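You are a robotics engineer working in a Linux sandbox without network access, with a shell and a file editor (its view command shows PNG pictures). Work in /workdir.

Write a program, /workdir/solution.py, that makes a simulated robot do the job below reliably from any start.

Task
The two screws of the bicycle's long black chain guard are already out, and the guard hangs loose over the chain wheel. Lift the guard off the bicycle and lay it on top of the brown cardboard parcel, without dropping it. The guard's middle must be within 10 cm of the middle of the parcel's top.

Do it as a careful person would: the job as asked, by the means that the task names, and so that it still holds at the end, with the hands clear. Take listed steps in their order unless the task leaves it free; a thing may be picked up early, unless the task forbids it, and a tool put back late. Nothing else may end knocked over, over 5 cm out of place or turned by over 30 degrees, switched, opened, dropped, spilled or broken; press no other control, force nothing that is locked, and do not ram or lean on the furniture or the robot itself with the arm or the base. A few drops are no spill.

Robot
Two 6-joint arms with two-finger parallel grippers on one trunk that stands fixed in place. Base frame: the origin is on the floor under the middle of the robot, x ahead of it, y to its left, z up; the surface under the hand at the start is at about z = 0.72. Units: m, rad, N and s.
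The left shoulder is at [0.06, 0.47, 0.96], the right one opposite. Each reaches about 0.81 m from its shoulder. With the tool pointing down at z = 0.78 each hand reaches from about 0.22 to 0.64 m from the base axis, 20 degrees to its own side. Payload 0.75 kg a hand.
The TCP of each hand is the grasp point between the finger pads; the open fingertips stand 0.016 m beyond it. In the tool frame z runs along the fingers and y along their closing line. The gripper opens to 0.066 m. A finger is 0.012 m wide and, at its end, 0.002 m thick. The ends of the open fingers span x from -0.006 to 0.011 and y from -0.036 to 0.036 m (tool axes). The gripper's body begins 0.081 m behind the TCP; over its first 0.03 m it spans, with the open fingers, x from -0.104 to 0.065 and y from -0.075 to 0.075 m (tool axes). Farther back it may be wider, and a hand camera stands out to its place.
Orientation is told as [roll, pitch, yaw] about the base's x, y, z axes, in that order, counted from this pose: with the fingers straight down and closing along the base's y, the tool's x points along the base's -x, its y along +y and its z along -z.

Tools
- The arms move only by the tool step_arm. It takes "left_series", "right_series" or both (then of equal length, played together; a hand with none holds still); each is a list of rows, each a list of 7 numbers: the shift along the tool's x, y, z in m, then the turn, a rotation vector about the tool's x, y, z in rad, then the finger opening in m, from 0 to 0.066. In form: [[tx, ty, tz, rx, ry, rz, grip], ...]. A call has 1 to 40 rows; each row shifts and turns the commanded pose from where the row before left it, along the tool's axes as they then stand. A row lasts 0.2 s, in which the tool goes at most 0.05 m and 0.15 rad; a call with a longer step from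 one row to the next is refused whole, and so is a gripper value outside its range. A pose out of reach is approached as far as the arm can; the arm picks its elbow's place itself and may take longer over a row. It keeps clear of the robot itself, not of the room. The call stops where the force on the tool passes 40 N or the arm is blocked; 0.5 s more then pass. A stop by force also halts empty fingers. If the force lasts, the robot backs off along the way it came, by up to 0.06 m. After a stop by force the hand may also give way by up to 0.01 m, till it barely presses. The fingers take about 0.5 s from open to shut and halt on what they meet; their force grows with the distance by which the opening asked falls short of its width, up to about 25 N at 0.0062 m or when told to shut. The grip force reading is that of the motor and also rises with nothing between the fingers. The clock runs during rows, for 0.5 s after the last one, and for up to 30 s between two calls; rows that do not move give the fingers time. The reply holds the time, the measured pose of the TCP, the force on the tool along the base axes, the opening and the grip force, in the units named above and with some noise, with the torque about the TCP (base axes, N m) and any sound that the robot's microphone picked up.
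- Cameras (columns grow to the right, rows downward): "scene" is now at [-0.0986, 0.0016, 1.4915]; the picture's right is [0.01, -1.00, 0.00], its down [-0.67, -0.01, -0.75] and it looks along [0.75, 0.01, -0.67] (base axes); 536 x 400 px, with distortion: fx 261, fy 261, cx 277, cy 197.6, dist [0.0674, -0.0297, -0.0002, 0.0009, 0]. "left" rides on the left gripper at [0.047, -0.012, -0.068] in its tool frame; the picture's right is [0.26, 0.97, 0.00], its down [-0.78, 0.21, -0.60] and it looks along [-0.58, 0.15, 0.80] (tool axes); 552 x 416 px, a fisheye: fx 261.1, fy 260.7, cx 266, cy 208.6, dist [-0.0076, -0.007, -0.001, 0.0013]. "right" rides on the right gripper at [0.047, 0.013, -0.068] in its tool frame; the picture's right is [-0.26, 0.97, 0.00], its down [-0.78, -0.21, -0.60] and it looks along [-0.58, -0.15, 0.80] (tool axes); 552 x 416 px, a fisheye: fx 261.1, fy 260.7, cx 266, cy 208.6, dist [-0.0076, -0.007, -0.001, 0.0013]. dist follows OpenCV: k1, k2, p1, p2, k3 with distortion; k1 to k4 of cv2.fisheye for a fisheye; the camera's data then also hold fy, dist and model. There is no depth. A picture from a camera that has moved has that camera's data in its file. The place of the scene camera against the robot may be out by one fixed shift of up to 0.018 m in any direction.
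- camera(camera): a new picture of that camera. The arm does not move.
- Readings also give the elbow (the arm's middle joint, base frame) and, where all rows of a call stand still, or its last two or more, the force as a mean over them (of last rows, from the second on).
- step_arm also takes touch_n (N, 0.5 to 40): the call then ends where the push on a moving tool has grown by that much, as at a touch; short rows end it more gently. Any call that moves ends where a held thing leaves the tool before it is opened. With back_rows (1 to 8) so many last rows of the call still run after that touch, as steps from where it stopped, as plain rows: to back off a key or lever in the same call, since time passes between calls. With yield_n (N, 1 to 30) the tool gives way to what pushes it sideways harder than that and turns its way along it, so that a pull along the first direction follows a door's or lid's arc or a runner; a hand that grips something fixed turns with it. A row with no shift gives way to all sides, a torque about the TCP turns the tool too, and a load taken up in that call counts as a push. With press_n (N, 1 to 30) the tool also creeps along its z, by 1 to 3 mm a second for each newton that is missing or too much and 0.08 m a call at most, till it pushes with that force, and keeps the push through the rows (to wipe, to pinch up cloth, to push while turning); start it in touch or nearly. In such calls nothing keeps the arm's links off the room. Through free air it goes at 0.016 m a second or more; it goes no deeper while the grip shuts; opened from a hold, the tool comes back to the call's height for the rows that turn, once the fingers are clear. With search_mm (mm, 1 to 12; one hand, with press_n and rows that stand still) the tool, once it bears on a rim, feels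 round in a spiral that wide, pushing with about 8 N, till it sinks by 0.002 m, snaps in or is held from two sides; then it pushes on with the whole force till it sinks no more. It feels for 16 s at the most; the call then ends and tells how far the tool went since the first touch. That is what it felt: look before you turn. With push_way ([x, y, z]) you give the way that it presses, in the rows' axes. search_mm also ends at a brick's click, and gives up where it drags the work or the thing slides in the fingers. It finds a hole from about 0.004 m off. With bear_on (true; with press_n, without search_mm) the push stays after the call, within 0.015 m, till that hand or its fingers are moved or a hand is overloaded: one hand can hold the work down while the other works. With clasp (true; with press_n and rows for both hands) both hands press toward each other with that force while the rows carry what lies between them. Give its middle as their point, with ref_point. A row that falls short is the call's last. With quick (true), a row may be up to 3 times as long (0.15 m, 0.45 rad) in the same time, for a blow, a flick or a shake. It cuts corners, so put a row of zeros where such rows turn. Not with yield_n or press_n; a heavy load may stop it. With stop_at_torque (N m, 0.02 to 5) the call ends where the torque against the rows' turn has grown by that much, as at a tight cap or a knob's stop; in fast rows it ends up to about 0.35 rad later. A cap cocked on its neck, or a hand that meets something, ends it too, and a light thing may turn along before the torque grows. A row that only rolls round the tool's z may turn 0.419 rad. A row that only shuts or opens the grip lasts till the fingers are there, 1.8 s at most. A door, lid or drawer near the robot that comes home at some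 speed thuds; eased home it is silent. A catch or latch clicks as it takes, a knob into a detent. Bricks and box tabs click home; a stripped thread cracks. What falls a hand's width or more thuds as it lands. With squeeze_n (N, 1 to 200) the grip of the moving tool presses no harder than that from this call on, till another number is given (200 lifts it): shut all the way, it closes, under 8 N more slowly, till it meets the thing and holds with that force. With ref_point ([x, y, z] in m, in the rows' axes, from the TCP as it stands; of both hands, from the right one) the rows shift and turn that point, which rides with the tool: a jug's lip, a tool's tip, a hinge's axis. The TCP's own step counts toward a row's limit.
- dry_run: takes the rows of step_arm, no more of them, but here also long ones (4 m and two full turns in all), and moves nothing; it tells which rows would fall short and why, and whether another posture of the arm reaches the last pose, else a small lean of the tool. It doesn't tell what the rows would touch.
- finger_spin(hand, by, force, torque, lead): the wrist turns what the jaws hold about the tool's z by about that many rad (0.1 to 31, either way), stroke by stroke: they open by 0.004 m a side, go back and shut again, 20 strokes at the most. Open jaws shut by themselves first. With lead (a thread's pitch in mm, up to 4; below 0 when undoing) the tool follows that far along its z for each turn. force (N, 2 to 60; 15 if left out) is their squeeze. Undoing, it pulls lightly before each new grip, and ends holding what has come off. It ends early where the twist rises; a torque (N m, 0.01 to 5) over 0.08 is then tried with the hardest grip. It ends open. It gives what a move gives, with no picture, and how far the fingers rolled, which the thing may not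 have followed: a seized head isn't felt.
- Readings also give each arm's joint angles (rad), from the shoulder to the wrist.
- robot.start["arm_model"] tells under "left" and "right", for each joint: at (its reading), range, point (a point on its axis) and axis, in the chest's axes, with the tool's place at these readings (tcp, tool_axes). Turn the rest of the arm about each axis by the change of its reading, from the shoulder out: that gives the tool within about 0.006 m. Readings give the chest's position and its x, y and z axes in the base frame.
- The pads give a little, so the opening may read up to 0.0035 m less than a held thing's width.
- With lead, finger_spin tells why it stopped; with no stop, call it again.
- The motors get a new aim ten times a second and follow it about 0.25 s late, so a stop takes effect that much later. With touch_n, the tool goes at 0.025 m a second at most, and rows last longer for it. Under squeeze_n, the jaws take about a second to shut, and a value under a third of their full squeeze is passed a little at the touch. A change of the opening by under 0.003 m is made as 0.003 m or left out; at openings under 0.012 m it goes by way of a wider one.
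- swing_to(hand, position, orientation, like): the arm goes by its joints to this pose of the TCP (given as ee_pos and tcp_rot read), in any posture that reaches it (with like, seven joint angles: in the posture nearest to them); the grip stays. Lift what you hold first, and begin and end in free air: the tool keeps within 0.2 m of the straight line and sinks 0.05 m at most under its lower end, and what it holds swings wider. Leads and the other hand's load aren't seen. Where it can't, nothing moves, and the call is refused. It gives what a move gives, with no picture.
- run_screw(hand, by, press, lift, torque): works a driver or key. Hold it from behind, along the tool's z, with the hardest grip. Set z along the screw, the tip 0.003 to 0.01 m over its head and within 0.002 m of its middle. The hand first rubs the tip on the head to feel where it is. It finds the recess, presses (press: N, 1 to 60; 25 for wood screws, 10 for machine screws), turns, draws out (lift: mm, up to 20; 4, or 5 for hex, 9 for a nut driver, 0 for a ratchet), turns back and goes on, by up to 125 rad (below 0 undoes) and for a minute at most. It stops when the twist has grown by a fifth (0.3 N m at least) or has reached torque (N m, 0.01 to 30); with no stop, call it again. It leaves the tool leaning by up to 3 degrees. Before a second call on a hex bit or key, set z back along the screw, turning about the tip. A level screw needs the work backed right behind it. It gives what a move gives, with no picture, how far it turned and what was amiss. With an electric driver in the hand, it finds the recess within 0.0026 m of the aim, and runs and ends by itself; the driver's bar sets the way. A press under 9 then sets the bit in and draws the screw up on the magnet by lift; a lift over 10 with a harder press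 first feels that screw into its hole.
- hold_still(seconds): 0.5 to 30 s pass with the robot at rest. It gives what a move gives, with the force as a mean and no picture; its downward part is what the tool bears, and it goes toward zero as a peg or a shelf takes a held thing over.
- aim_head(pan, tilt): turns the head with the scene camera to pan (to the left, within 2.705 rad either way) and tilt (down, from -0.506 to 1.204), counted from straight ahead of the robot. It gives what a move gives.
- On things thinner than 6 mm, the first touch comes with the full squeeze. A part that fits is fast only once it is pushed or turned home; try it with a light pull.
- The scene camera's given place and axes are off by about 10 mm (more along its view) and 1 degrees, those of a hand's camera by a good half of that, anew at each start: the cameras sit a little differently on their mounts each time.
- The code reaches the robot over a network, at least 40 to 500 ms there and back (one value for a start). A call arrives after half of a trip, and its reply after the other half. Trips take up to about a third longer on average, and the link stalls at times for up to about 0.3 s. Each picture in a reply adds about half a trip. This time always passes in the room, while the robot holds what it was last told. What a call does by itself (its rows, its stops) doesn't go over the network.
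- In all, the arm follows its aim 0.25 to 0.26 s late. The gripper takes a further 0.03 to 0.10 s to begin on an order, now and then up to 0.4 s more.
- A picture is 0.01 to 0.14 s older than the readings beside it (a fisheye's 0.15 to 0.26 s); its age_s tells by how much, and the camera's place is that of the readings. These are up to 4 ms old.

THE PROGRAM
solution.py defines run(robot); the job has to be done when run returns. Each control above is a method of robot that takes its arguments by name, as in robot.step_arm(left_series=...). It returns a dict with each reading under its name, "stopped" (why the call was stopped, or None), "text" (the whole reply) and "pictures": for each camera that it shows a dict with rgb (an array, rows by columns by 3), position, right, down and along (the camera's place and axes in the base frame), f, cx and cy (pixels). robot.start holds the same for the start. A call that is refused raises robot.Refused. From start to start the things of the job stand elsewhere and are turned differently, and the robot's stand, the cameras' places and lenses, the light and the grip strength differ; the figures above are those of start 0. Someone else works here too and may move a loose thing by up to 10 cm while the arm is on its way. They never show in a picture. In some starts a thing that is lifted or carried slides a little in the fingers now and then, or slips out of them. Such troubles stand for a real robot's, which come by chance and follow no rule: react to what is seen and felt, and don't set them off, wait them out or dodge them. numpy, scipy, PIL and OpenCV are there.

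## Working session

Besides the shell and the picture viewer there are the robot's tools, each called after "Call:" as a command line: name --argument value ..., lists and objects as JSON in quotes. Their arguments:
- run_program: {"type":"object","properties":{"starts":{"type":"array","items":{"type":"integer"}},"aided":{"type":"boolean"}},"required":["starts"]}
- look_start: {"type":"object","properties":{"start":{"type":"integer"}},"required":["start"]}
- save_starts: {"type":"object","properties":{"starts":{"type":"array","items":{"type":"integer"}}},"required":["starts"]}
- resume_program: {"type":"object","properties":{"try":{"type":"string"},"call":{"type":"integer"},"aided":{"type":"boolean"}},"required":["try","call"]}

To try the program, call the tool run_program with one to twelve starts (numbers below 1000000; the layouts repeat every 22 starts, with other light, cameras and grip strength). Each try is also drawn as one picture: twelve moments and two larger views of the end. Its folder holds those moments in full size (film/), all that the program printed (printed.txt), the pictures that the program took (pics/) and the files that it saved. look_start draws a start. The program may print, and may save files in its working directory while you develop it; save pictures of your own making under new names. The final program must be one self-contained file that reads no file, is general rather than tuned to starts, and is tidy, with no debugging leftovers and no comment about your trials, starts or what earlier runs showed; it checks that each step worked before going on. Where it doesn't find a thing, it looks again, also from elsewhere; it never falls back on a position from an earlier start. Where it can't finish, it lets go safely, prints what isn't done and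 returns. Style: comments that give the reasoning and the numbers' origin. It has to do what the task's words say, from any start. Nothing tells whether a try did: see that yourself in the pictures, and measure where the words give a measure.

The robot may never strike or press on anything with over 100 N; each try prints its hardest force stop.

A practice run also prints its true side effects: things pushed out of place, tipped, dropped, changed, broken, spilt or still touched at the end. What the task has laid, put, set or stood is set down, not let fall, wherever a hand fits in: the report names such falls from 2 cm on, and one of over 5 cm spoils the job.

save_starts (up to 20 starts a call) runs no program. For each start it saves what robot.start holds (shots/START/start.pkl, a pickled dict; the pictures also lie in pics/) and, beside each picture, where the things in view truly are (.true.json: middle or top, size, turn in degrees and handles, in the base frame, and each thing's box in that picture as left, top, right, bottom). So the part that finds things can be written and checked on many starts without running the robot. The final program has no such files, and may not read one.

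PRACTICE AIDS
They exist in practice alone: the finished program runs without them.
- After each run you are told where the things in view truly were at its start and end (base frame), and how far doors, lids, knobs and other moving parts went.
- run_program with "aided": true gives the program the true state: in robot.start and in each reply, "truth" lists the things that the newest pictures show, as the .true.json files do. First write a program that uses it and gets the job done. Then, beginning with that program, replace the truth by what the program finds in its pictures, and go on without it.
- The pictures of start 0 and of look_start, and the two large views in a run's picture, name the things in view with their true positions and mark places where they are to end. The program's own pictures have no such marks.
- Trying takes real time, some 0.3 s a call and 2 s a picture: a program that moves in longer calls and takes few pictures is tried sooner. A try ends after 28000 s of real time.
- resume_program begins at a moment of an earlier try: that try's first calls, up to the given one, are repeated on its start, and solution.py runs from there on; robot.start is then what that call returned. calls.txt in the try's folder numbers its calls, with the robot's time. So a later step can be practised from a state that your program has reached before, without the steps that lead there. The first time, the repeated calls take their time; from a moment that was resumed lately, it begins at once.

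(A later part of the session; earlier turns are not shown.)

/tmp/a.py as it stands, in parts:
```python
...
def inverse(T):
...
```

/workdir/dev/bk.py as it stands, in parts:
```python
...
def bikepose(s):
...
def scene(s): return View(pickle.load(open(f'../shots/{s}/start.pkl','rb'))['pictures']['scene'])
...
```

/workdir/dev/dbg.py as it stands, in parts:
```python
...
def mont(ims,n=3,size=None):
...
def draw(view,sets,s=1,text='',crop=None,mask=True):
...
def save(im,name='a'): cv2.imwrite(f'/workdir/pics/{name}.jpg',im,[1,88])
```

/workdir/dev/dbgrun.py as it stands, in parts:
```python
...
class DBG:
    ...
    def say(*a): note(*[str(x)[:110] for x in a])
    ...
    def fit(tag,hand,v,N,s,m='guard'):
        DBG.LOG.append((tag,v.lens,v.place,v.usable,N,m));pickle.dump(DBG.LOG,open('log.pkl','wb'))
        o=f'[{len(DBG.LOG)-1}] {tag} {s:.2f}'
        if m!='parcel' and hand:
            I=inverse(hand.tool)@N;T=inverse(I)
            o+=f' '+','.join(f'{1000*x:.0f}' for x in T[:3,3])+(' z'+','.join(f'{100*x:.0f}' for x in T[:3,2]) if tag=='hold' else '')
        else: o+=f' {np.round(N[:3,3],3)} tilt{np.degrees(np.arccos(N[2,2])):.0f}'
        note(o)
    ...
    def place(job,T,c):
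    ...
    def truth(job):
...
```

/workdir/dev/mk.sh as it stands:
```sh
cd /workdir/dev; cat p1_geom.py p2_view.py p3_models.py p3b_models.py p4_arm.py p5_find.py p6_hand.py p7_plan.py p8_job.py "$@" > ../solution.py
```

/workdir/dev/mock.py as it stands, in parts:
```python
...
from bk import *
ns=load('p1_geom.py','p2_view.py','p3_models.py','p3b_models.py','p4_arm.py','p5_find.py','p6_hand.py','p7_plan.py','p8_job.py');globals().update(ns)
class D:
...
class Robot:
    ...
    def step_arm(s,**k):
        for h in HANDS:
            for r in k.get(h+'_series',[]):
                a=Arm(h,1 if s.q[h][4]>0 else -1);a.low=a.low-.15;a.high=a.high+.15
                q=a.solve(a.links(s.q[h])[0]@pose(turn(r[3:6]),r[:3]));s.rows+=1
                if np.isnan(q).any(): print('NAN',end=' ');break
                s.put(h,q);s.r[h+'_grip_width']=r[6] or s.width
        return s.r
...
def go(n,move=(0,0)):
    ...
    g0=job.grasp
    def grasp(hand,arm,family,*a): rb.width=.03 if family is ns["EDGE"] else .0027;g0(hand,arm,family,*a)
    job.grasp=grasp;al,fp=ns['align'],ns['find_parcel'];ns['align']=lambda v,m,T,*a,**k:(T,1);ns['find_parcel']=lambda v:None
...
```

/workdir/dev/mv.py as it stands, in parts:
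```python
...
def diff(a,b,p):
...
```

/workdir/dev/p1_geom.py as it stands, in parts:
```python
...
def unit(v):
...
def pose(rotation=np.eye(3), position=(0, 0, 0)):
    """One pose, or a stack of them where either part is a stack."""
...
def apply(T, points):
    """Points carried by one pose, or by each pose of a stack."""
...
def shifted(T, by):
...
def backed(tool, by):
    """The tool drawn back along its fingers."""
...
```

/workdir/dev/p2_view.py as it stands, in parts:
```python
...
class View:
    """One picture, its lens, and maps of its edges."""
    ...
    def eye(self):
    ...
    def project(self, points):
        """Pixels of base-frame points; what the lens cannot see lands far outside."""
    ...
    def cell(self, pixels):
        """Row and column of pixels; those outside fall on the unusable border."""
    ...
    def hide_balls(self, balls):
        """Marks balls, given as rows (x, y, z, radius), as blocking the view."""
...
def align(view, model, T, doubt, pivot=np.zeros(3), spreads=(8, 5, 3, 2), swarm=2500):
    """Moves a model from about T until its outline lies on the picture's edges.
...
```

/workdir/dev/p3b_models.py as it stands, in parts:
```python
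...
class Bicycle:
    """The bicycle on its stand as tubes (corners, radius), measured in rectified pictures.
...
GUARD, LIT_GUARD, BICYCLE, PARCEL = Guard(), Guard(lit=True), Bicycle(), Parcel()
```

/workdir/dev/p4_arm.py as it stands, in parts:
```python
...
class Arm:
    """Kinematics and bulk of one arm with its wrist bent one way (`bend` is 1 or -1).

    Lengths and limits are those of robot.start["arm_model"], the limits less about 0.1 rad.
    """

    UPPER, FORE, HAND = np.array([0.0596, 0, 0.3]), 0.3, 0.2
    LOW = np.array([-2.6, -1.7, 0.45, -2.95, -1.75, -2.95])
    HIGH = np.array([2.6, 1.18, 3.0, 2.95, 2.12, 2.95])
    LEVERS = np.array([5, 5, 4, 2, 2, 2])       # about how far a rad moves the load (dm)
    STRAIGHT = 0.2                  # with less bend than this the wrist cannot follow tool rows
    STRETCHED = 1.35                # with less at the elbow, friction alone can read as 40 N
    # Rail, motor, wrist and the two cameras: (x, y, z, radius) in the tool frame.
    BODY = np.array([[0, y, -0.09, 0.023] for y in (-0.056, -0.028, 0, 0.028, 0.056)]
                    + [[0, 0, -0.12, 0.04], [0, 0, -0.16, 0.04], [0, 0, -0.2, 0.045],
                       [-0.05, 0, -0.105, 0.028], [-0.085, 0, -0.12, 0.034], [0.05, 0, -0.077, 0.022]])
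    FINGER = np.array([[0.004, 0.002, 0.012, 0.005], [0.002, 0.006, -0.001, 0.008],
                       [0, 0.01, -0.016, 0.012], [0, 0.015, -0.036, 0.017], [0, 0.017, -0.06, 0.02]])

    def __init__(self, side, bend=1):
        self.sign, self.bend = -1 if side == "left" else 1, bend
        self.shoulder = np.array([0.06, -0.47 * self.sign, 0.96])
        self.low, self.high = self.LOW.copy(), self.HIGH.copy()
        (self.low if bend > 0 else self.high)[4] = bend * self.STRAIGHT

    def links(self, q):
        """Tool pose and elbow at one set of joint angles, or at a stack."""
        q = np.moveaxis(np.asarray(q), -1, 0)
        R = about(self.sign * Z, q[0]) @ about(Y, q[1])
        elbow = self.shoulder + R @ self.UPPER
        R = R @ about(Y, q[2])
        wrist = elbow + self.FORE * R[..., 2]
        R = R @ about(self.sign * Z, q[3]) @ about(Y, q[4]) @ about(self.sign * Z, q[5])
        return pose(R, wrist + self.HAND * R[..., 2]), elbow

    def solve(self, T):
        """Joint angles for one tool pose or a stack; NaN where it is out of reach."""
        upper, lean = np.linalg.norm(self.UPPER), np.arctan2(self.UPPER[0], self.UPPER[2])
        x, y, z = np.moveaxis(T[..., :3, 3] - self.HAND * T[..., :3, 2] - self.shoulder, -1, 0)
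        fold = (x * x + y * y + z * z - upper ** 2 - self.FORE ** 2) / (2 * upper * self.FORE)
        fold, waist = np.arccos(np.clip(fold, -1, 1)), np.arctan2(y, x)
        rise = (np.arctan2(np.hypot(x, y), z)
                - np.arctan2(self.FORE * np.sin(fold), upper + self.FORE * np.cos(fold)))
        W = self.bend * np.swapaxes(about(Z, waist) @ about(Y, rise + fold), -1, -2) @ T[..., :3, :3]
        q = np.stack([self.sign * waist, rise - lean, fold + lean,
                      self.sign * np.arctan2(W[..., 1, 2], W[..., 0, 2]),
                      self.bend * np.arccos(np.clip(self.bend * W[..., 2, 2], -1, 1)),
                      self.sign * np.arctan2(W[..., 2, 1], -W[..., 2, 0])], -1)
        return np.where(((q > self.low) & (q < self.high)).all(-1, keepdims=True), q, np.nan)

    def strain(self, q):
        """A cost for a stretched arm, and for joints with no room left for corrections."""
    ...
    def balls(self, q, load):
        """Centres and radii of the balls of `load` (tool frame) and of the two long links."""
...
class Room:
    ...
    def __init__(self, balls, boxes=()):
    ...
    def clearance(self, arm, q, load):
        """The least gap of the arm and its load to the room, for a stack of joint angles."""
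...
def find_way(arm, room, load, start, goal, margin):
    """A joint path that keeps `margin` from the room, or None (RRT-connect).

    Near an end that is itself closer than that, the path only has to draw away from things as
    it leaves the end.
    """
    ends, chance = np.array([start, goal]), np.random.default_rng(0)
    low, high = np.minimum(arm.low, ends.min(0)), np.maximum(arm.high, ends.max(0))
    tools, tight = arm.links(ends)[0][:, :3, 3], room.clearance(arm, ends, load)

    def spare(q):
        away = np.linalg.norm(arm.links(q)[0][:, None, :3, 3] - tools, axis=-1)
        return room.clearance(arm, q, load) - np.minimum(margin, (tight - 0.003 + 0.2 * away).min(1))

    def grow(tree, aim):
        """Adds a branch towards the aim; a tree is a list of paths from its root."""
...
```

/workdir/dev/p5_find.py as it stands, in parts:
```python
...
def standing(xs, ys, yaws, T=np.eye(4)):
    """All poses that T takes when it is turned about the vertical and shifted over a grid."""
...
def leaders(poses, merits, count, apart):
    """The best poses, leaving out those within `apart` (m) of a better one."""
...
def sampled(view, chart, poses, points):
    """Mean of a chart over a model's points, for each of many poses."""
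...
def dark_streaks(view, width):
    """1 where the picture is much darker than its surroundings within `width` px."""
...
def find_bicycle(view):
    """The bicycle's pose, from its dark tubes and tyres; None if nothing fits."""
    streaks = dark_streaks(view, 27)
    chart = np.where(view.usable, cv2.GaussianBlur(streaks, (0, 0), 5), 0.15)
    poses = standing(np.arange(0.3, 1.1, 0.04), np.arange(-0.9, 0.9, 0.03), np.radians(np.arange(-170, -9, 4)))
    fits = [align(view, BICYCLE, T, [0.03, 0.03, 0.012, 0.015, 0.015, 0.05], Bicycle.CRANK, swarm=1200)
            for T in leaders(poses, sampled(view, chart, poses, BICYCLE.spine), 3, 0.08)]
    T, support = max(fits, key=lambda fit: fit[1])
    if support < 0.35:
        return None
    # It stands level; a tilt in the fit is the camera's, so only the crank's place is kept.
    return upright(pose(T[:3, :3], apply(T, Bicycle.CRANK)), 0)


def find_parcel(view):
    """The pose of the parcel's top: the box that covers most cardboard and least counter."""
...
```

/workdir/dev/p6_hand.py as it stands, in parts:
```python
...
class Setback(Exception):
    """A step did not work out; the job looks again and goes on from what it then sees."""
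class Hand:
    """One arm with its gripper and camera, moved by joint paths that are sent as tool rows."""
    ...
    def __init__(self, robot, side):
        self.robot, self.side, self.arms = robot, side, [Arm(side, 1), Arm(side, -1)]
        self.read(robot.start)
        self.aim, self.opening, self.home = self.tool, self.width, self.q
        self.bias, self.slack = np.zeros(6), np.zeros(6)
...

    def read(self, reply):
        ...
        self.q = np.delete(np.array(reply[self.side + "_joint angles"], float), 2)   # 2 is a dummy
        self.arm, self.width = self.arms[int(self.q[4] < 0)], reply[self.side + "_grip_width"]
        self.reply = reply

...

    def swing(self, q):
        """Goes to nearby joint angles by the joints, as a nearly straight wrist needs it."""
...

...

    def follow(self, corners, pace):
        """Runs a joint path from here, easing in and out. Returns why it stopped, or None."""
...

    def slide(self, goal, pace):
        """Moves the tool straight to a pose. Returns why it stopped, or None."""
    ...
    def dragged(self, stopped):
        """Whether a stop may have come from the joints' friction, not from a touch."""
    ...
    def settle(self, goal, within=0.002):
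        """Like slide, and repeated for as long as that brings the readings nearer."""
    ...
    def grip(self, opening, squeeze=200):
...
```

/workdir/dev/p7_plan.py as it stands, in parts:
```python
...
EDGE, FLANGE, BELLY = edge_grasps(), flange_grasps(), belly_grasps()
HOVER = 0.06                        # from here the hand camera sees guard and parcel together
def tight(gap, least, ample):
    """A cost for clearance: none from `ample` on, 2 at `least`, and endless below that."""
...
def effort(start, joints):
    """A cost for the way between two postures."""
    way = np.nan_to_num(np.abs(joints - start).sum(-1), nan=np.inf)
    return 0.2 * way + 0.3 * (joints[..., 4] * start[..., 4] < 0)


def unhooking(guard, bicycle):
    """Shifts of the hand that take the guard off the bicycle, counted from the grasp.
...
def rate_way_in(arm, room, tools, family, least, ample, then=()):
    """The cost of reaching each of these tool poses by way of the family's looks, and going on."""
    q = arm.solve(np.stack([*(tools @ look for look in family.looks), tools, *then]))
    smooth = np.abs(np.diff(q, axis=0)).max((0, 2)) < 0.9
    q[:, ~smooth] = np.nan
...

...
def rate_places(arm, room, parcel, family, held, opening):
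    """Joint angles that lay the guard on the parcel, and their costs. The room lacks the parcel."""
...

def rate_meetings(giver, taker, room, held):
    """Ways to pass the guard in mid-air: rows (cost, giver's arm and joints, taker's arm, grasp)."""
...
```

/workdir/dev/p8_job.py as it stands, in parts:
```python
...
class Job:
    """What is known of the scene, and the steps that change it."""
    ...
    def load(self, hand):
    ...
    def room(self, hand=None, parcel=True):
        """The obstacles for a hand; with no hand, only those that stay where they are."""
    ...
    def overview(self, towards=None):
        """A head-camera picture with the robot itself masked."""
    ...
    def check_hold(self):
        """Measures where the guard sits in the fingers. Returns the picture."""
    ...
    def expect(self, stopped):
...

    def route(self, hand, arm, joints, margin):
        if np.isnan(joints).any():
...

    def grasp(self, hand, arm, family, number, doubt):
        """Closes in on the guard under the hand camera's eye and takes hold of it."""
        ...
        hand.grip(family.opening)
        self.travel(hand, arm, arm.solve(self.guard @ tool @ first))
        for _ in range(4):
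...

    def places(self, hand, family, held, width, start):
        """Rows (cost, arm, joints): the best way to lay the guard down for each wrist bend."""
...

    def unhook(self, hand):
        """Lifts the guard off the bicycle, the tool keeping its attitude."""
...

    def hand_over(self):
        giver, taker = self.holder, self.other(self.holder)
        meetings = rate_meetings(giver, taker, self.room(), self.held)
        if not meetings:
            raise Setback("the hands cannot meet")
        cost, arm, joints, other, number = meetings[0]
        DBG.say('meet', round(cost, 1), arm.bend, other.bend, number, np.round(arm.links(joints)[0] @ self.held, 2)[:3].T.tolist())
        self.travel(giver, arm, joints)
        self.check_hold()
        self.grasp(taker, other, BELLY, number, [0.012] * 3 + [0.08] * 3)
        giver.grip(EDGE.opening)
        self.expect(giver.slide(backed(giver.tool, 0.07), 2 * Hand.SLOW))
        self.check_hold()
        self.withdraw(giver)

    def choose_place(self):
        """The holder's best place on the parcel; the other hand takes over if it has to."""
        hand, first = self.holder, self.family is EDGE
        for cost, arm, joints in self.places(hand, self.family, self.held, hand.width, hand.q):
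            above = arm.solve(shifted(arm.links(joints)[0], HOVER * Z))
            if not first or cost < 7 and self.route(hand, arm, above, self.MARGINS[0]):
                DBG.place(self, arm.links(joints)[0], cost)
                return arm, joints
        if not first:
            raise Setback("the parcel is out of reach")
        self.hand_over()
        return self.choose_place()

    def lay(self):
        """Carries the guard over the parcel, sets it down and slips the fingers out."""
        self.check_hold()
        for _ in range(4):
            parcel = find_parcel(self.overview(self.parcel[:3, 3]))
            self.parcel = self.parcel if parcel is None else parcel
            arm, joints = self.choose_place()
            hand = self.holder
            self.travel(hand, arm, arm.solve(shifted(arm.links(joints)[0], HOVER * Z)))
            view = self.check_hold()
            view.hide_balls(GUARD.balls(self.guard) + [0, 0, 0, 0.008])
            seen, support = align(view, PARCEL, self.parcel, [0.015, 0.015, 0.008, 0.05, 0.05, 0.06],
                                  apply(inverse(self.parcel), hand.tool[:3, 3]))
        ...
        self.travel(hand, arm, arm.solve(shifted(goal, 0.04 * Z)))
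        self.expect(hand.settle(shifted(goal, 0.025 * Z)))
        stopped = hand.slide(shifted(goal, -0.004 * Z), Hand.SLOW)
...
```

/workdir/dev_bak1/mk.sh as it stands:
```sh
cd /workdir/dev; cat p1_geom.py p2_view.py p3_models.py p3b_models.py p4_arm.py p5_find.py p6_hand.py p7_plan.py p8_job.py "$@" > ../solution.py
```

```bash
cd /workdir/dev; cat ../runs/035_start142/pics/000_scene.json | tr -d ' \n' | cut -c1-420; echo; cat >> data.py <<'E'
def runpic(run,name):
    import json,glob
    d=glob.glob(f'../runs/{run}*/pics')[0];j=json.load(open(f'{d}/{name}.json'));j['rgb']=cv2.imread(f'{d}/{name}.png')[...,::-1]
    if 'fx' in j: j['f']=j['fx']
    return j
E
cat > f1.py <<'E'
from bk import *
import glob
ims=[]
for f in sorted(glob.glob('../runs/035_start142/pics/*scene.png'))[:3]:
    v=View(runpic('035_start142',f.split('/')[-1][:-4]));B=find_bicycle(v);P=find_parcel(v);print(f[-13:],B is not None and B[:2,3],P is not None and P[:2,3])
    ims+=[draw(v,[],mask=False),cv2.cvtColor(np.uint8(255*v.cardboard),cv2.COLOR_GRAY2BGR)]
save(mont(ims[:4],2))
E
python3 f1.py
```

```text
{"position":[-0.0954,-0.0077,1.4979],"right":[-0.0692,-0.9976,0.0],"down":[-0.6216,0.0431,-0.7822],"along":[0.7803,-0.0541,-0.6231],"f":217.6,"cx":277.0,"cy":197.6,"fy":217.6,"dist":[0.0674,-0.0297,-0.0002,0.0009,0],"model":"radial","age_s":0.123}

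000_scene.png [0.66031936 0.18744615] [ 0.48605021 -0.0719197 ]
001_scene.png [0.6598304  0.18753607] [ 0.48608611 -0.07189907]
003_scene.png [0.6691484  0.18480838] [ 0.48648308 -0.0721675 ]
```

View /workdir/pics/a.jpg

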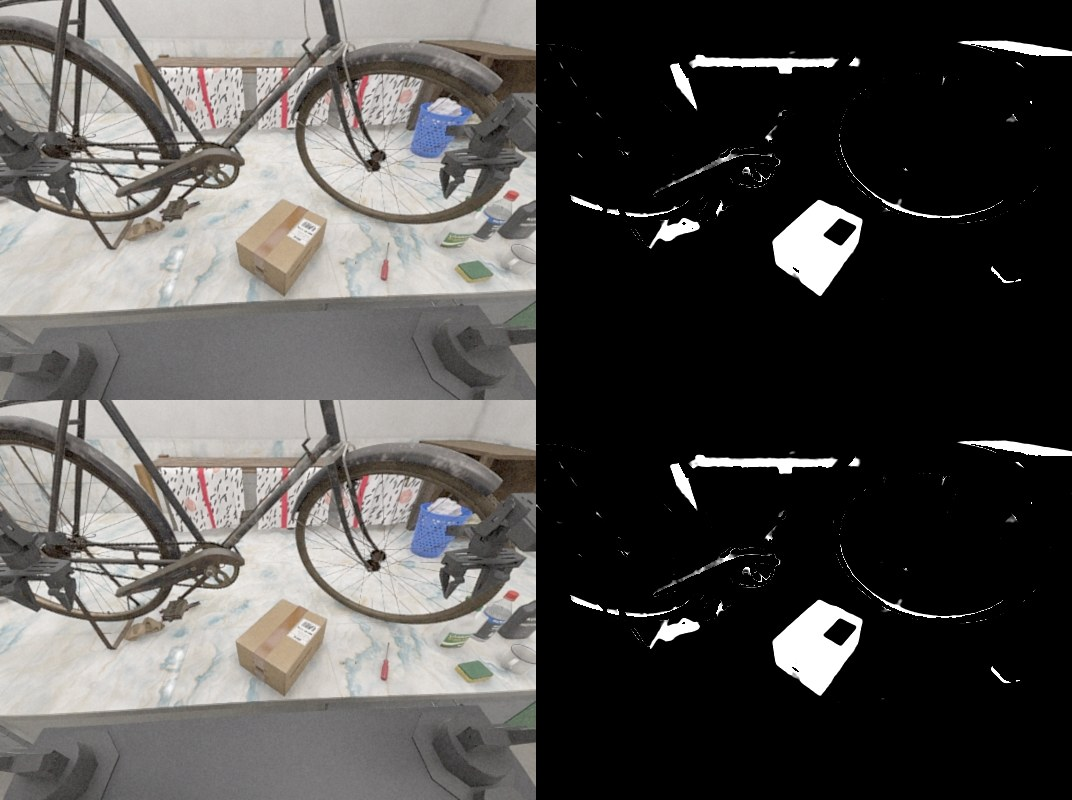

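Call:
save_starts --starts '[142,200,201,202,203,204,205,206,207,208,209,210,211,212,213,214,215,216,217,218]'

```text
shots/142: start.pkl, pics/000_scene.true.json, pics/000_right.true.json, pics/000_left.true.json
shots/200: start.pkl, pics/000_scene.true.json, pics/000_right.true.json, pics/000_left.true.json
shots/201: start.pkl, pics/000_scene.true.json, pics/000_right.true.json, pics/000_left.true.json
shots/202: start.pkl, pics/000_scene.true.json, pics/000_right.true.json, pics/000_left.true.json
shots/203: start.pkl, pics/000_scene.true.json, pics/000_right.true.json, pics/000_left.true.json
shots/204: start.pkl, pics/000_scene.true.json, pics/000_right.true.json, pics/000_left.true.json
shots/205: start.pkl, pics/000_scene.true.json, pics/000_right.true.json, pics/000_left.true.json
shots/206: start.pkl, pics/000_scene.true.json, pics/000_right.true.json, pics/000_left.true.json
shots/207: start.pkl, pics/000_scene.true.json, pics/000_right.true.json, pics/000_left.true.json
shots/208: start.pkl, pics/000_scene.true.json, pics/000_right.true.json, pics/000_left.true.json
shots/209: start.pkl, pics/000_scene.true.json, pics/000_right.true.json, pics/000_left.true.json
shots/210: start.pkl, pics/000_scene.true.json, pics/000_right.true.json, pics/000_left.true.json
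shots/211: start.pkl, pics/000_scene.true.json, pics/000_right.true.json, pics/000_left.true.json
shots/212: start.pkl, pics/000_scene.true.json, pics/000_right.true.json, pics/000_left.true.json
shots/213: start.pkl, pics/000_scene.true.json, pics/000_right.true.json, pics/000_left.true.json
shots/214: start.pkl, pics/000_scene.true.json, pics/000_right.true.json, pics/000_left.true.json
shots/215: start.pkl, pics/000_scene.true.json, pics/000_right.true.json, pics/000_left.true.json
shots/216: start.pkl, pics/000_scene.true.json, pics/000_right.true.json, pics/000_left.true.json
shots/217: start.pkl, pics/000_scene.true.json, pics/000_right.true.json, pics/000_left.true.json
shots/218: start.pkl, pics/000_scene.true.json, pics/000_right.true.json, pics/000_left.true.json
```

Call:
save_starts --starts '[219,220,221,222,223,224,225,226,227,228,229,230,231,232,233,234,235,236,237,238]'

```text
shots/219: start.pkl, pics/000_scene.true.json, pics/000_right.true.json, pics/000_left.true.json
shots/220: start.pkl, pics/000_scene.true.json, pics/000_right.true.json, pics/000_left.true.json
shots/221: start.pkl, pics/000_scene.true.json, pics/000_right.true.json, pics/000_left.true.json
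shots/222: start.pkl, pics/000_scene.true.json, pics/000_right.true.json, pics/000_left.true.json
shots/223: start.pkl, pics/000_scene.true.json, pics/000_right.true.json, pics/000_left.true.json
shots/224: start.pkl, pics/000_scene.true.json, pics/000_right.true.json, pics/000_left.true.json
shots/225: start.pkl, pics/000_scene.true.json, pics/000_right.true.json, pics/000_left.true.json
shots/226: start.pkl, pics/000_scene.true.json, pics/000_right.true.json, pics/000_left.true.json
shots/227: start.pkl, pics/000_scene.true.json, pics/000_right.true.json, pics/000_left.true.json
shots/228: start.pkl, pics/000_scene.true.json, pics/000_right.true.json, pics/000_left.true.json
shots/229: start.pkl, pics/000_scene.true.json, pics/000_right.true.json, pics/000_left.true.json
shots/230: start.pkl, pics/000_scene.true.json, pics/000_right.true.json, pics/000_left.true.json
shots/231: start.pkl, pics/000_scene.true.json, pics/000_right.true.json, pics/000_left.true.json
shots/232: start.pkl, pics/000_scene.true.json, pics/000_right.true.json, pics/000_left.true.json
shots/233: start.pkl, pics/000_scene.true.json, pics/000_right.true.json, pics/000_left.true.json
shots/234: start.pkl, pics/000_scene.true.json, pics/000_right.true.json, pics/000_left.true.json
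shots/235: start.pkl, pics/000_scene.true.json, pics/000_right.true.json, pics/000_left.true.json
shots/236: start.pkl, pics/000_scene.true.json, pics/000_right.true.json, pics/000_left.true.json
shots/237: start.pkl, pics/000_scene.true.json, pics/000_right.true.json, pics/000_left.true.json
shots/238: start.pkl, pics/000_scene.true.json, pics/000_right.true.json, pics/000_left.true.json
```

Call:
save_starts --starts '[239,240,241,242,243,244,245,246,247,248,249,250,251,252,253,254,255,256,257,258]'

```text
shots/239: start.pkl, pics/000_scene.true.json, pics/000_right.true.json, pics/000_left.true.json
shots/240: start.pkl, pics/000_scene.true.json, pics/000_right.true.json, pics/000_left.true.json
shots/241: start.pkl, pics/000_scene.true.json, pics/000_right.true.json, pics/000_left.true.json
shots/242: start.pkl, pics/000_scene.true.json, pics/000_right.true.json, pics/000_left.true.json
shots/243: start.pkl, pics/000_scene.true.json, pics/000_right.true.json, pics/000_left.true.json
shots/244: start.pkl, pics/000_scene.true.json, pics/000_right.true.json, pics/000_left.true.json
shots/245: start.pkl, pics/000_scene.true.json, pics/000_right.true.json, pics/000_left.true.json
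shots/246: start.pkl, pics/000_scene.true.json, pics/000_right.true.json, pics/000_left.true.json
shots/247: start.pkl, pics/000_scene.true.json, pics/000_right.true.json, pics/000_left.true.json
shots/248: start.pkl, pics/000_scene.true.json, pics/000_right.true.json, pics/000_left.true.json
shots/249: start.pkl, pics/000_scene.true.json, pics/000_right.true.json, pics/000_left.true.json
shots/250: start.pkl, pics/000_scene.true.json, pics/000_right.true.json, pics/000_left.true.json
shots/251: start.pkl, pics/000_scene.true.json, pics/000_right.true.json, pics/000_left.true.json
shots/252: start.pkl, pics/000_scene.true.json, pics/000_right.true.json, pics/000_left.true.json
shots/253: start.pkl, pics/000_scene.true.json, pics/000_right.true.json, pics/000_left.true.json
shots/254: start.pkl, pics/000_scene.true.json, pics/000_right.true.json, pics/000_left.true.json
shots/255: start.pkl, pics/000_scene.true.json, pics/000_right.true.json, pics/000_left.true.json
shots/256: start.pkl, pics/000_scene.true.json, pics/000_right.true.json, pics/000_left.true.json
shots/257: start.pkl, pics/000_scene.true.json, pics/000_right.true.json, pics/000_left.true.json
shots/258: start.pkl, pics/000_scene.true.json, pics/000_right.true.json, pics/000_left.true.json
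```

```bash
cd /workdir/dev; cat > f2.py <<'E'
from mock import *
import multiprocessing as mp
def one(n):
    rb=Robot(n);job=Job(rb);v=job.overview();B=find_bicycle(v);P=find_parcel(v);t=truth(n)
    if B is None or P is None: return (n,'NOBIKE' if B is None else 'NOPARCEL')
    G0=B@Bicycle.HANGING
    G,s=align(v,LIT_GUARD,G0,[0.012]*3+[0.04,0.03,0.03],swarm=1200);G2,s2=align(v,GUARD,G0,[0.012]*3+[0.04,0.03,0.03],swarm=1200)
    tg=np.array(t['chain guard']['centre']);c=v.cell(v.project(apply(G,GUARD.inside)))
    return (n,v.lens['f'],s,s2,*(1000*(G[:3,3]-tg)),*(1000*(G[:3,3]-G0[:3,3])),1000*np.linalg.norm(P[:2,3]-t['parcel']['centre'][:2]),np.median(v.grey[c]),v.usable[c].mean(),np.percentile(v.grey,2))
if __name__=='__main__':
    S=sorted(int(d) for d in os.listdir('../shots'))
    with mp.Pool(2) as p: R=p.map(one,S)
    pickle.dump(R,open('/tmp/f2.pkl','wb'));np.set_printoptions(precision=2,suppress=True,linewidth=200)
    print([r for r in R if len(r)==2]);A=np.array([r for r in R if len(r)>2]);H=A[A[:,0]%22!=8]
    print(np.percentile(H[:,1:],[0,5,50,95,100],axis=0));print(H[np.argsort(H[:,2])[:7]]);print(A[A[:,0]%22==8])
E
OMP_NUM_THREADS=1 timeout 570 python3 f2.py
```

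```text
[(142, 'NOBIKE'), (227, 'NOBIKE'), (249, 'NOBIKE')]
[[217.5    0.74   0.67 -34.94 -27.89 -14.49  -7.7   -8.57 -14.49   1.8    0.12   1.     0.07]
 [218.94   0.76   0.7  -18.4  -10.    -9.66  -4.55  -7.03  -9.66   3.65   0.13   1.     0.07]
 [240.35   0.81   0.74   5.48   4.98   3.59   7.88  -3.7    3.59  13.73   0.14   1.     0.09]
 [271.83   0.84   0.8   33.38  22.63  16.62  14.12   2.82  16.62  29.17   0.16   1.     0.1 ]
 [278.4    0.87   0.82  44.13  28.75  18.94  16.69   5.47  18.94  35.18   0.19   1.     0.12]]
[[201.   244.1    0.74   0.73   8.46  -1.69  16.35  13.08  -6.44  16.35   7.15   0.13   1.     0.09]
 [224.   255.2    0.75   0.7   30.46   6.34   3.75   4.52   4.59   3.75  20.67   0.14   1.     0.09]
 [207.   267.1    0.76   0.69  18.03  17.4    8.48  11.81  -5.35   8.48  29.     0.14   1.     0.09]
 [213.   254.6    0.76   0.72  24.28  -8.39  14.13  14.02  -0.14  14.13  22.39   0.15   1.     0.09]
 [219.   240.5    0.76   0.74  -3.11  21.86   6.1    9.55  -2.45   6.1   17.44   0.13   1.     0.08]
 [226.   232.     0.76   0.72   0.58  -9.62  -0.53   9.51  -3.7   -0.53  20.8    0.14   1.     0.08]
 [253.   243.8    0.76   0.71   8.     7.21   3.12   7.54  -4.36   3.12  10.51   0.14   1.     0.08]]
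[[  8.   220.6    0.25   0.22 111.32  46.53 151.94  17.57  -4.26  34.94   5.72   0.23   0.8    0.09]
 [ 30.   219.2    0.3    0.27 107.37  46.23 148.    14.89  -4.41  31.     7.95   0.21   0.82   0.08]
 [206.   268.8    0.2    0.31  94.96  54.15  90.63 -20.93   1.38 -26.37  28.04   0.31   0.86   0.1 ]
 [228.   219.8    0.31   0.28 111.5   57.71 146.32  11.84  -8.09  29.32  19.22   0.21   0.84   0.08]
 [250.   246.5    0.34   0.23 118.05  12.87 153.19  13.83 -10.71  36.19  21.91   0.23   0.8    0.1 ]]
```

```bash
cd /workdir/dev; cat > f3.py <<'E'
from mock import *
np.set_printoptions(precision=2,suppress=True,linewidth=200);ims=[]
for n in (142,227,249):
    rb=Robot(n);job=Job(rb);view=job.overview()
    streaks = dark_streaks(view, 27)
    chart = np.where(view.usable, cv2.GaussianBlur(streaks, (0, 0), 5), 0.15)
    poses = standing(np.arange(0.3, 1.1, 0.04), np.arange(-0.9, 0.9, 0.03), np.radians(np.arange(-170, -9, 4)))
    m=sampled(view, chart, poses, BICYCLE.spine);L=leaders(poses,m,6,.08);B=bikepose(n)
    print(n,'true',B[:2,3],sampled(view,chart,B[None],BICYCLE.spine),m.max(),align(view, BICYCLE, B, [0.03, 0.03, 0.012, 0.015, 0.015, 0.05], Bicycle.CRANK, swarm=1200)[1])
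    for T in L: print('  ',T[:2,3],round(np.degrees(np.arctan2(T[1,0],T[0,0]))),round(align(view, BICYCLE, T, [0.03, 0.03, 0.012, 0.015, 0.015, 0.05], Bicycle.CRANK, swarm=1200)[1],2),end='')
    print();ims+=[draw(view,[(apply(L[0],BICYCLE.spine),(0,255,0))]),cv2.cvtColor(np.uint8(255*chart),cv2.COLOR_GRAY2BGR)]
save(mont(ims[::2]+ims[1::2],3,(450,336)))
E
python3 f3.py
```

```text
142 true [0.66 0.2 ] [0.42] 0.518503 0.584
   [0.94 0.48] -158 0.3   [1.02 0.51] -158 0.31   [0.86 0.45] -158 0.34   [0.7  0.36] -158 0.31   [0.7  0.18] -90 0.58   [0.78 0.39] -158 0.35
227 true [0.75 0.11] [0.46] 0.5117898 0.628
   [0.62 0.21] -166 0.28   [0.54 0.18] -166 0.3   [0.7  0.24] -166 0.26   [0.78 0.09] -46 0.64   [0.86 0.12] -50 0.63   [0.78 0.27] -166 0.28
249 true [0.75 0.11] [0.45] 0.49683818 0.732
   [0.58 0.21] -166 0.3   [0.66 0.24] -166 0.34   [0.74 0.27] -166 0.3   [0.78 0.12] -46 0.67   [1.06 0.81] -142 0.27   [0.5  0.18] -166 0.27
```

View /workdir/pics/a.jpg

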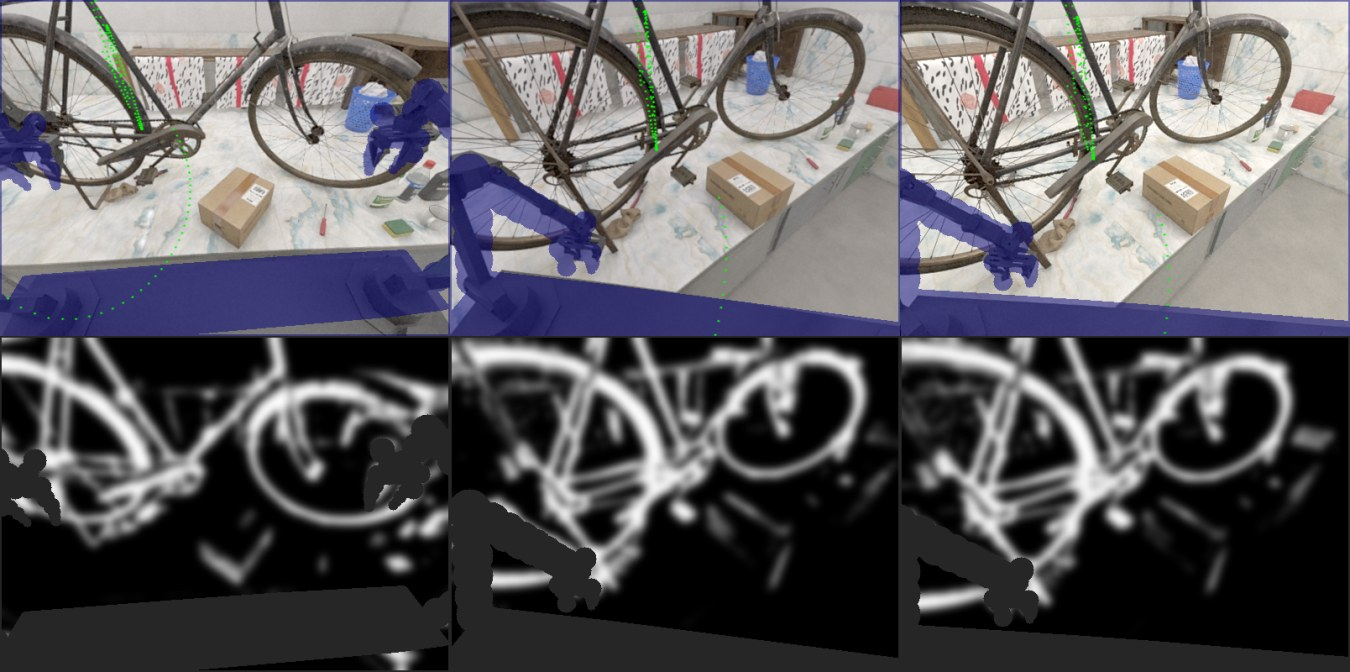

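```bash
cd /workdir/dev; python3 - <<'E'
s=open('p5_find.py').read()
s=s.replace('''    fits = [align(view, BICYCLE, T, [0.03, 0.03, 0.012, 0.015, 0.015, 0.05], Bicycle.CRANK, swarm=1200)
            for T in leaders(poses, sampled(view, chart, poses, BICYCLE.spine), 3, 0.08)]
    T, support = max(fits, key=lambda fit: fit[1])
    if support < 0.35:''','''    # The guard's side has to face the robot; seen end on, the bicycle would fit any one streak.
    poses = poses[(unit(poses[:, :2, 3] - view.eye[:2]) * poses[:, :2, 1]).sum(1) > 0.3]
    fits = [align(view, BICYCLE, T, [0.03, 0.03, 0.012, 0.015, 0.015, 0.05], Bicycle.CRANK, swarm=1200)
            for T in leaders(poses, sampled(view, chart, poses, BICYCLE.spine), 4, 0.08)]
    T, support = max(fits, key=lambda fit: fit[1])
    if support < 0.42:''')
open('p5_find.py','w').write(s)
E
cat > m4.py <<'E'
from mock import *
J=ns['Job'];i0=J.__init__
def init(s,rb):
    i0(s,rb)
    for h in s.hands: h.arms=h.arms[:1]
J.__init__=init
for n in map(int,sys.argv[1:]): go(n)
E
export OMP_NUM_THREADS=1; (python3 m4.py 0 1 2 3 4 6 7 8 9 10 142 > /tmp/a.txt 2>&1 &  python3 m4.py 11 12 13 14 15 16 17 18 19 20 21 > /tmp/b.txt 2>&1; wait); cat /tmp/a.txt /tmp/b.txt | sed 's/\[\[.*\]\]//' | cut -c1-200
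```

```text
0: pick left 1 41 [1.8] | place c2.7 off0 roll40 | place c2.1 off0 roll40 | rows 210 7s
1: pick left 1 71 [4.1] | meet 2.1 1 1 4  | place c1.6 off0 roll140 | place c0.8 off0 roll140 | rows 346 8s
2: pick left 1 41 [3.4] | place c6.4 off40 roll40 | place c5.5 off40 roll40 | rows 205 11s
3: pick left 1 75 [5.8] | place c5.1 off57 roll35 | place c4.7 off57 roll35 | rows 202 5s
4: pick left 1 44 [3.1] | meet 2.1 1 1 4  | place c2.2 off0 roll130 | place c1.4 off0 roll130 | rows 328 34s
6: pick left 1 44 [1.9] | place c2.7 off20 roll30 | place c2.1 off20 roll30 | rows 218 7s
7: pick left 1 50 [5.3] | meet 2.2 1 1 4  | place c3.6 off40 roll130 | place c2.6 off40 roll130 | rows 526 23s
8: pick right 1 78 [3.7] | SETBACK the parcel is out of reach rows 57 6s
9: pick left 1 74 [4.] | place c4.6 off20 roll35 | place c4.0 off20 roll35 | rows 201 7s
10: pick left 1 42 [1.5] | place c2.1 off28 roll30 | place c1.6 off20 roll35 | rows 202 5s
142: pick left 1 45 [2.] | place c2.8 off0 roll35 | place c2.2 off0 roll35 | rows 199 7s
11: pick left 1 42 [3.2] | place c5.4 off20 roll40 | place c4.4 off20 roll40 | rows 221 8s
12: pick left 1 45 [3.8 9. ] | meet 2.0 1 1 4  | place c2.9 off28 roll130 | place c2.1 off28 roll130 | rows 335 29s
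13: pick left 1 46 [2.] | place c2.5 off28 roll35 | place c2.1 off28 roll35 | rows 198 7s
14: pick left 1 70 [3.3] | place c5.0 off28 roll40 | place c4.2 off28 roll40 | rows 243 28s
15: pick left 1 41 [3.] | place c5.0 off45 roll35 | place c4.0 off45 roll35 | rows 223 8s
16: pick left 1 41 [1.7] | place c2.6 off0 roll35 | place c1.5 off0 roll35 | rows 234 10s
17: pick left 1 48 [4.4] | meet 2.0 1 1 4  | place c1.6 off0 roll130 | place c1.0 off0 roll130 | rows 295 6s
18: pick left 1 44 [3.9] | meet 2.0 1 1 3  | place c1.3 off0 roll140 | place c0.6 off0 roll140 | rows 341 10s
19: pick left 1 71 [4.6] | meet 2.1 1 1 4  | place c1.4 off0 roll140 | place c0.7 off0 roll140 | rows 340 8s
20: pick left 1 74 [3.6] | place c4.6 off28 roll35 | place c4.1 off28 roll35 | rows 205 6s
21: pick left 1 42 [1.8] | place c2.8 off20 roll35 | place c1.8 off20 roll35 | rows 232 7s
```

```bash
cd /workdir/dev; python3 - <<'E'
def sub(f,pairs):
    s=open(f).read()
    for a,b in pairs:
        if isinstance(a,tuple):
            i=s.index(a[0]);j=s.index(a[1],i) if a[1] else len(s);s=s[:i]+b+s[j:]
        else:
            assert a in s,(f,a);s=s.replace(a,b)
    open(f,'w').write(s)
open('ed.py','w').write('''def sub(f,pairs):
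    s=open(f).read()
    for a,b in pairs:
        if isinstance(a,tuple):
            i=s.index(a[0]);j=s.index(a[1],i) if a[1] else len(s);s=s[:i]+b+s[j:]
        else:
            assert a in s,(f,a);s=s.replace(a,b)
    open(f,'w').write(s)
''')
sub('p4_arm.py',[
(('    """Kinematics and bulk','    UPPER, FORE'),'''    """Kinematics and bulk of one arm.

    Lengths and limits are those of robot.start["arm_model"], the limits less about 0.1 rad.
    The wrist stays bent its first way, by 0.2 rad or more: a straight one cannot follow rows.
    """

'''),
('0.45, -2.95, -1.75, -2.95]','0.45, -2.95, 0.2, -2.95]'),
(('    STRAIGHT = 0.2','    STRETCHED'),''),
(('    def __init__(self, side, bend=1)','    def links'),'''    def __init__(self, side):
        self.sign = -1 if side == "left" else 1
        self.shoulder = np.array([0.06, -0.47 * self.sign, 0.96])

'''),
('W = self.bend * np.swapaxes','W = np.swapaxes'),
('self.bend * np.arccos(np.clip(self.bend * W[..., 2, 2], -1, 1))','np.arccos(np.clip(W[..., 2, 2], -1, 1))'),
('self.low','self.LOW'),('self.high','self.HIGH'),('arm.low','arm.LOW'),('arm.high','arm.HIGH')])
sub('p6_hand.py',[
('self.robot, self.side, self.arms = robot, side, [Arm(side, 1), Arm(side, -1)]','self.robot, self.side, self.arm = robot, side, Arm(side)'),
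('self.arm, self.width = self.arms[int(self.q[4] < 0)], reply[self.side + "_grip_width"]\n        self.reply = reply','self.width, self.reply = reply[self.side + "_grip_width"], reply'),
(('    def swing','    def follow'),'')])
sub('p7_plan.py',[
('''    way = np.nan_to_num(np.abs(joints - start).sum(-1), nan=np.inf)
    return 0.2 * way + 0.3 * (joints[..., 4] * start[..., 4] < 0)''','''    return 0.2 * np.nan_to_num(np.abs(joints - start).sum(-1), nan=np.inf)'''),
(('def rate_meetings',None),'''def best_meeting(giver, taker, room, held):
    """Where to pass the guard in mid-air: (cost, the giver's joints, the taker's grasp)."""
    chance, count = np.random.default_rng(0), 12000
    guards = pose(Rotation.random(count, chance).as_matrix(),
                  chance.uniform([0.25, -0.25, 1.0], [0.5, 0.25, 1.35], (count, 3)))
    tools = guards @ inverse(held)
    q = giver.arm.solve(np.stack([tools, backed(tools, 0.07)]))
    costs = 2 * giver.arm.strain(q).max(0) + effort(giver.q, q[0])
    good = np.argsort(costs)[:600]
    gap = room.clearance(giver.arm, q[0, good], np.vstack([Arm.BODY, GUARD.balls(held)]))
    tools = guards[good, None] @ BELLY.tools
    costs = ((costs[good] + tight(gap, 0.035, 0.08))[:, None] + BELLY.costs + effort(taker.q, taker.arm.solve(tools))
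             + rate_way_in(taker.arm, room, tools, BELLY, 0.035, 0.08))
    best, number = np.unravel_index(costs.argmin(), costs.shape)
    return costs.min(), q[0, good[best]], number
'''),
('''    smooth = np.abs(np.diff(q, axis=0)).max((0, 2)) < 0.9''','''    smooth = np.abs(np.diff(q, axis=0)).max((0, -1)) < 0.9''')])
sub('p8_job.py',[
(('    def route','    def grasp'),'''    def route(self, hand, joints, margin):
        if np.isnan(joints).any():
            return None
        return find_way(hand.arm, self.room(hand), self.load(hand), hand.q, joints, margin)

    def travel(self, hand, joints):
        """Takes a hand round the obstacles to these joint angles; slowly where it is narrow."""
        for pace in (Hand.STEADY if hand is self.holder else Hand.FAST, 2 * Hand.SLOW, 2 * Hand.SLOW):
            for margin in self.MARGINS:
                way = self.route(hand, joints, margin)
                if way:
                    break
                pace = 2 * Hand.SLOW
            else:
                raise Setback("there is no free way for the arm")
            stopped = hand.follow(way[1:], pace)
            if not hand.dragged(stopped):
                break
        self.expect(stopped)

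    def withdraw(self, hand):
        """Opens an empty hand, draws it back along its fingers and takes it to its first place."""
        if np.abs(hand.q - hand.home).max() > 0.1:
            if hand.opening == 0:
                hand.grip(self.family.opening)
            if self.room(hand).clearance(hand.arm, hand.q, self.load(hand)) < 0.02:
                hand.slide(backed(hand.tool, 0.07), 2 * Hand.SLOW)
            self.travel(hand, hand.home)

'''),
('def grasp(self, hand, arm, family','def grasp(self, hand, family'),
('self.travel(hand, arm, arm.solve(self.guard @ tool @ first))','self.travel(hand, hand.arm.solve(self.guard @ tool @ first))'),
(('    def places(','    def unhook'),'''    def place(self, hand, family, held, width, start, haste=1):
        """The best way to lay the guard down from the posture `start`: (cost, tool pose)."""
        joints, costs = rate_places(hand.arm, self.room(parcel=False), self.parcel, family, held, width)
        costs = costs + haste * effort(start, joints)
        if not np.isfinite(costs).any():
            return np.inf, None
        return costs.min(), hand.arm.links(joints[costs.argmin()])[0]

    def parcel_moved(self):
        """Looks at the parcel again. Returns whether it is not where it was."""
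        view = self.overview(self.parcel[:3, 3])
        seen = find_parcel(view)
        DBG.fit('parcel', None, view, seen if seen is not None else self.parcel, seen is not None, 'parcel')
        if seen is None:
            return False
        moved, self.parcel = np.linalg.norm(seen[:2, 3] - self.parcel[:2, 3]) > 0.025, seen
        return moved

    # ---- the steps

    def pick(self):
        """Takes the guard with the hand that does it best, the way to the parcel counted in."""
        options, hangs = [], self.hangs()
        for hand, family in product(self.hands, [EDGE] if hangs else [FLANGE]):
            tools = self.guard @ family.tools
            out = [shifted(tools, by) for by in unhooking(self.guard, self.bicycle)] if hangs else ()
            joints = hand.arm.solve(tools)
            costs = (family.costs + rate_way_in(hand.arm, self.room(hand), tools, family, -0.008, 0.02, out)
                     + 0.5 * effort(hand.q, joints))
            number = costs.argmin()
            if np.isfinite(costs[number]):
                later, _ = self.place(hand, family, family.held[number], 0.03, joints[number])
                options.append((costs[number] + 0.5 * min(later, 6), hand, family, number))
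        if not options:
            raise Setback("no hand can get at the guard")
        _, hand, family, number = min(options, key=lambda option: option[0])
        DBG.say('pick', hand.side, number, np.round([o[0] for o in options], 1))
        self.grasp(hand, family, number, self.ROUGH)
        if hangs:
            self.unhook(hand)
        else:
            self.expect(hand.slide(shifted(hand.tool, 0.05 * Z), Hand.SLOW))

'''),
(('    def hand_over','        self.expect(hand.settle(shifted(goal, 0.025'),'''    def hand_over(self):
        """Passes the guard in mid-air to the other hand, which takes it by the belly."""
        giver, taker, family = self.holder, self.other(self.holder), self.family
        cost, joints, number = best_meeting(giver, taker, self.room(), self.held)
        if np.isinf(cost):
            raise Setback("the hands cannot meet")
        DBG.say('meet', round(cost, 1), number, np.round(giver.arm.links(joints)[0] @ self.held, 2)[:3].T.tolist())
        self.travel(giver, joints)
        self.check_hold()
        self.grasp(taker, BELLY, number, [0.012] * 3 + [0.08] * 3)
        giver.grip(family.opening)
        self.expect(giver.slide(backed(giver.tool, 0.07), 2 * Hand.SLOW))
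        self.check_hold()
        self.withdraw(giver)

    def carry(self):
        """Brings the guard over the parcel; the other hand takes over if it does that far better."""
        hand, other = self.holder, self.other(self.holder)
        cost, goal = self.place(hand, self.family, self.held, hand.width, hand.q)
        if self.family is not BELLY:
            theirs, _ = self.place(other, BELLY, BELLY.held[len(BELLY.held) // 2], 0.003, other.q)
            DBG.say('costs', round(cost, 1), round(theirs, 1))
            if cost > theirs + 2.5:
                self.hand_over()
                return self.carry()
        if goal is None:
            raise Setback("the parcel is out of reach")
        DBG.place(self, goal, cost)
        self.travel(hand, hand.arm.solve(shifted(goal, HOVER * Z)))

    def lay(self):
        """Carries the guard over the parcel, sets it down and slips the fingers out."""
        self.check_hold()
        self.parcel_moved()
        for _ in range(3):
            self.carry()
            if not self.parcel_moved():
                break
        hand, view = self.holder, self.check_hold()
        # Where guard and fingers leave an edge in sight, the hand camera places it more exactly.
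        view.hide_balls(GUARD.balls(self.guard) + [0, 0, 0, 0.008])
        seen, support = align(view, PARCEL, self.parcel, [0.012, 0.012, 0.006, 0.04, 0.04, 0.05],
                              apply(inverse(self.parcel), hand.tool[:3, 3]))
        DBG.fit('parcel', hand, view, seen, support, 'parcel')
        self.parcel = seen if support > 0.6 else self.parcel
        cost, goal = self.place(hand, self.family, self.held, hand.width, hand.q, haste=4)
        if goal is None:
            raise Setback("the parcel is out of reach")
        DBG.place(self, goal, cost)
        self.travel(hand, hand.arm.solve(shifted(goal, 0.04 * Z)))
''')])
sub('mock.py',[("a=Arm(h,1 if s.q[h][4]>0 else -1);a.low=a.low-.15;a.high=a.high+.15","a=Arm(h);a.LOW=a.LOW-.15;a.HIGH=a.HIGH+.15"),("def grasp(hand,arm,family,*a): rb.width=.03 if family is ns[\"EDGE\"] else .0027;g0(hand,arm,family,*a)","def grasp(hand,family,*a): rb.width=.03 if family is ns[\"EDGE\"] else np.mean(family.widths);g0(hand,family,*a)")])
sub('dbgrun.py',[("np.arccos(N[2,2])","np.arccos(min(N[2,2],1))")])
E
cat > mall.sh <<'E'
export OMP_NUM_THREADS=1; (python3 mock.py 0 1 2 3 4 5 6 7 8 9 10 > /tmp/a.txt 2>&1 &  python3 mock.py 11 12 13 14 15 16 17 18 19 20 21 > /tmp/b.txt 2>&1; wait); cat /tmp/a.txt /tmp/b.txt | sed 's/\[\[.*\]\]//; s/pick left/L/; s/pick right/R/; s/place //g' | cut -c1-200
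E
sh mall.sh
```

```text
0: L 41 [1.8] | costs 2.7 1.5 | c2.7 off0 roll40 | c2.5 off20 roll40 | rows 196 5s
1: L 71 [4.1] | costs inf 1.6 | meet 2.2 3  | c2.0 off0 roll130 | c1.4 off0 roll130 | rows 299 7s
2: L 41 [3.4] | costs 6.4 1.6 | meet 2.0 4  | c1.7 off0 roll130 | c1.0 off0 roll130 | rows 312 7s
3: L 75 [5.8] | costs 5.1 1.6 | meet 2.0 3  | c1.6 off0 roll130 | c1.1 off0 roll130 | rows 312 6s
4: L 44 [3.1] | costs 4.2 2.1 | c4.2 off20 roll40 | c3.5 off20 roll40 | rows 280 33s
5: SETBACK no hand can get at the guard rows 0 2s
6: L 44 [1.9] | costs 2.7 1.7 | c2.7 off20 roll30 | c2.5 off20 roll35 | rows 205 5s
7: L 50 [5.3] | costs inf 3.6 | meet 2.2 5  | c3.9 off40 roll140 | c3.3 off40 roll140 | rows 517 19s
8: R 78 [3.7] | costs inf inf | SETBACK the parcel is out of reach rows 57 4s
9: L 74 [4.] | costs 4.6 2.1 | c4.6 off20 roll35 | c4.5 off20 roll35 | rows 201 4s
10: L 42 [1.5] | costs 2.1 1.5 | c2.1 off28 roll30 | c1.8 off20 roll35 | rows 205 5s
11: L 42 [3.2] | costs 5.4 1.9 | meet 1.8 4  | c1.9 off0 roll130 | c1.6 off0 roll130 | rows 307 6s
12: L 45 [3.8 9. ] | costs 6.2 2.8 | meet 2.1 3  | c2.3 off0 roll130 | c1.8 off0 roll130 | rows 298 6s
13: L 46 [2.] | costs 2.5 1.8 | c2.5 off28 roll35 | c2.4 off28 roll40 | rows 194 5s
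14: L 70 [3.3] | costs 5.0 2.6 | c5.0 off28 roll40 | c4.6 off28 roll40 | rows 271 34s
15: L 41 [3.] | costs 5.0 2.0 | meet 2.0 4  | c2.0 off20 roll130 | c1.2 off20 roll130 | rows 316 8s
16: L 41 [1.7] | costs 2.6 1.8 | c2.6 off0 roll35 | c1.7 off0 roll35 | rows 234 7s
17: L 48 [4.4] | costs inf 1.6 | meet 2.0 2  | c1.5 off0 roll140 | c1.3 off0 roll140 | rows 309 5s
18: L 44 [3.9] | costs inf 1.5 | meet 1.9 4  | c1.4 off0 roll140 | c0.8 off0 roll140 | rows 339 10s
19: L 71 [4.6] | costs inf 1.4 | meet 2.1 3  | c1.4 off0 roll130 | c1.1 off0 roll130 | rows 304 6s
20: L 74 [3.6] | costs 4.6 2.1 | meet 2.0 2  | c1.7 off0 roll130 | c1.5 off0 roll130 | rows 304 6s
21: L 42 [1.8] | costs 2.8 1.5 | c2.8 off20 roll35 | c2.0 off20 roll35 | rows 225 5s
```

```bash
cd /workdir/dev; sed -i 's/if cost > theirs + 2.5:/if cost > theirs + 1.8:/' p8_job.py; sh mk.sh dbgrun.py
```

```text
(no output)
```

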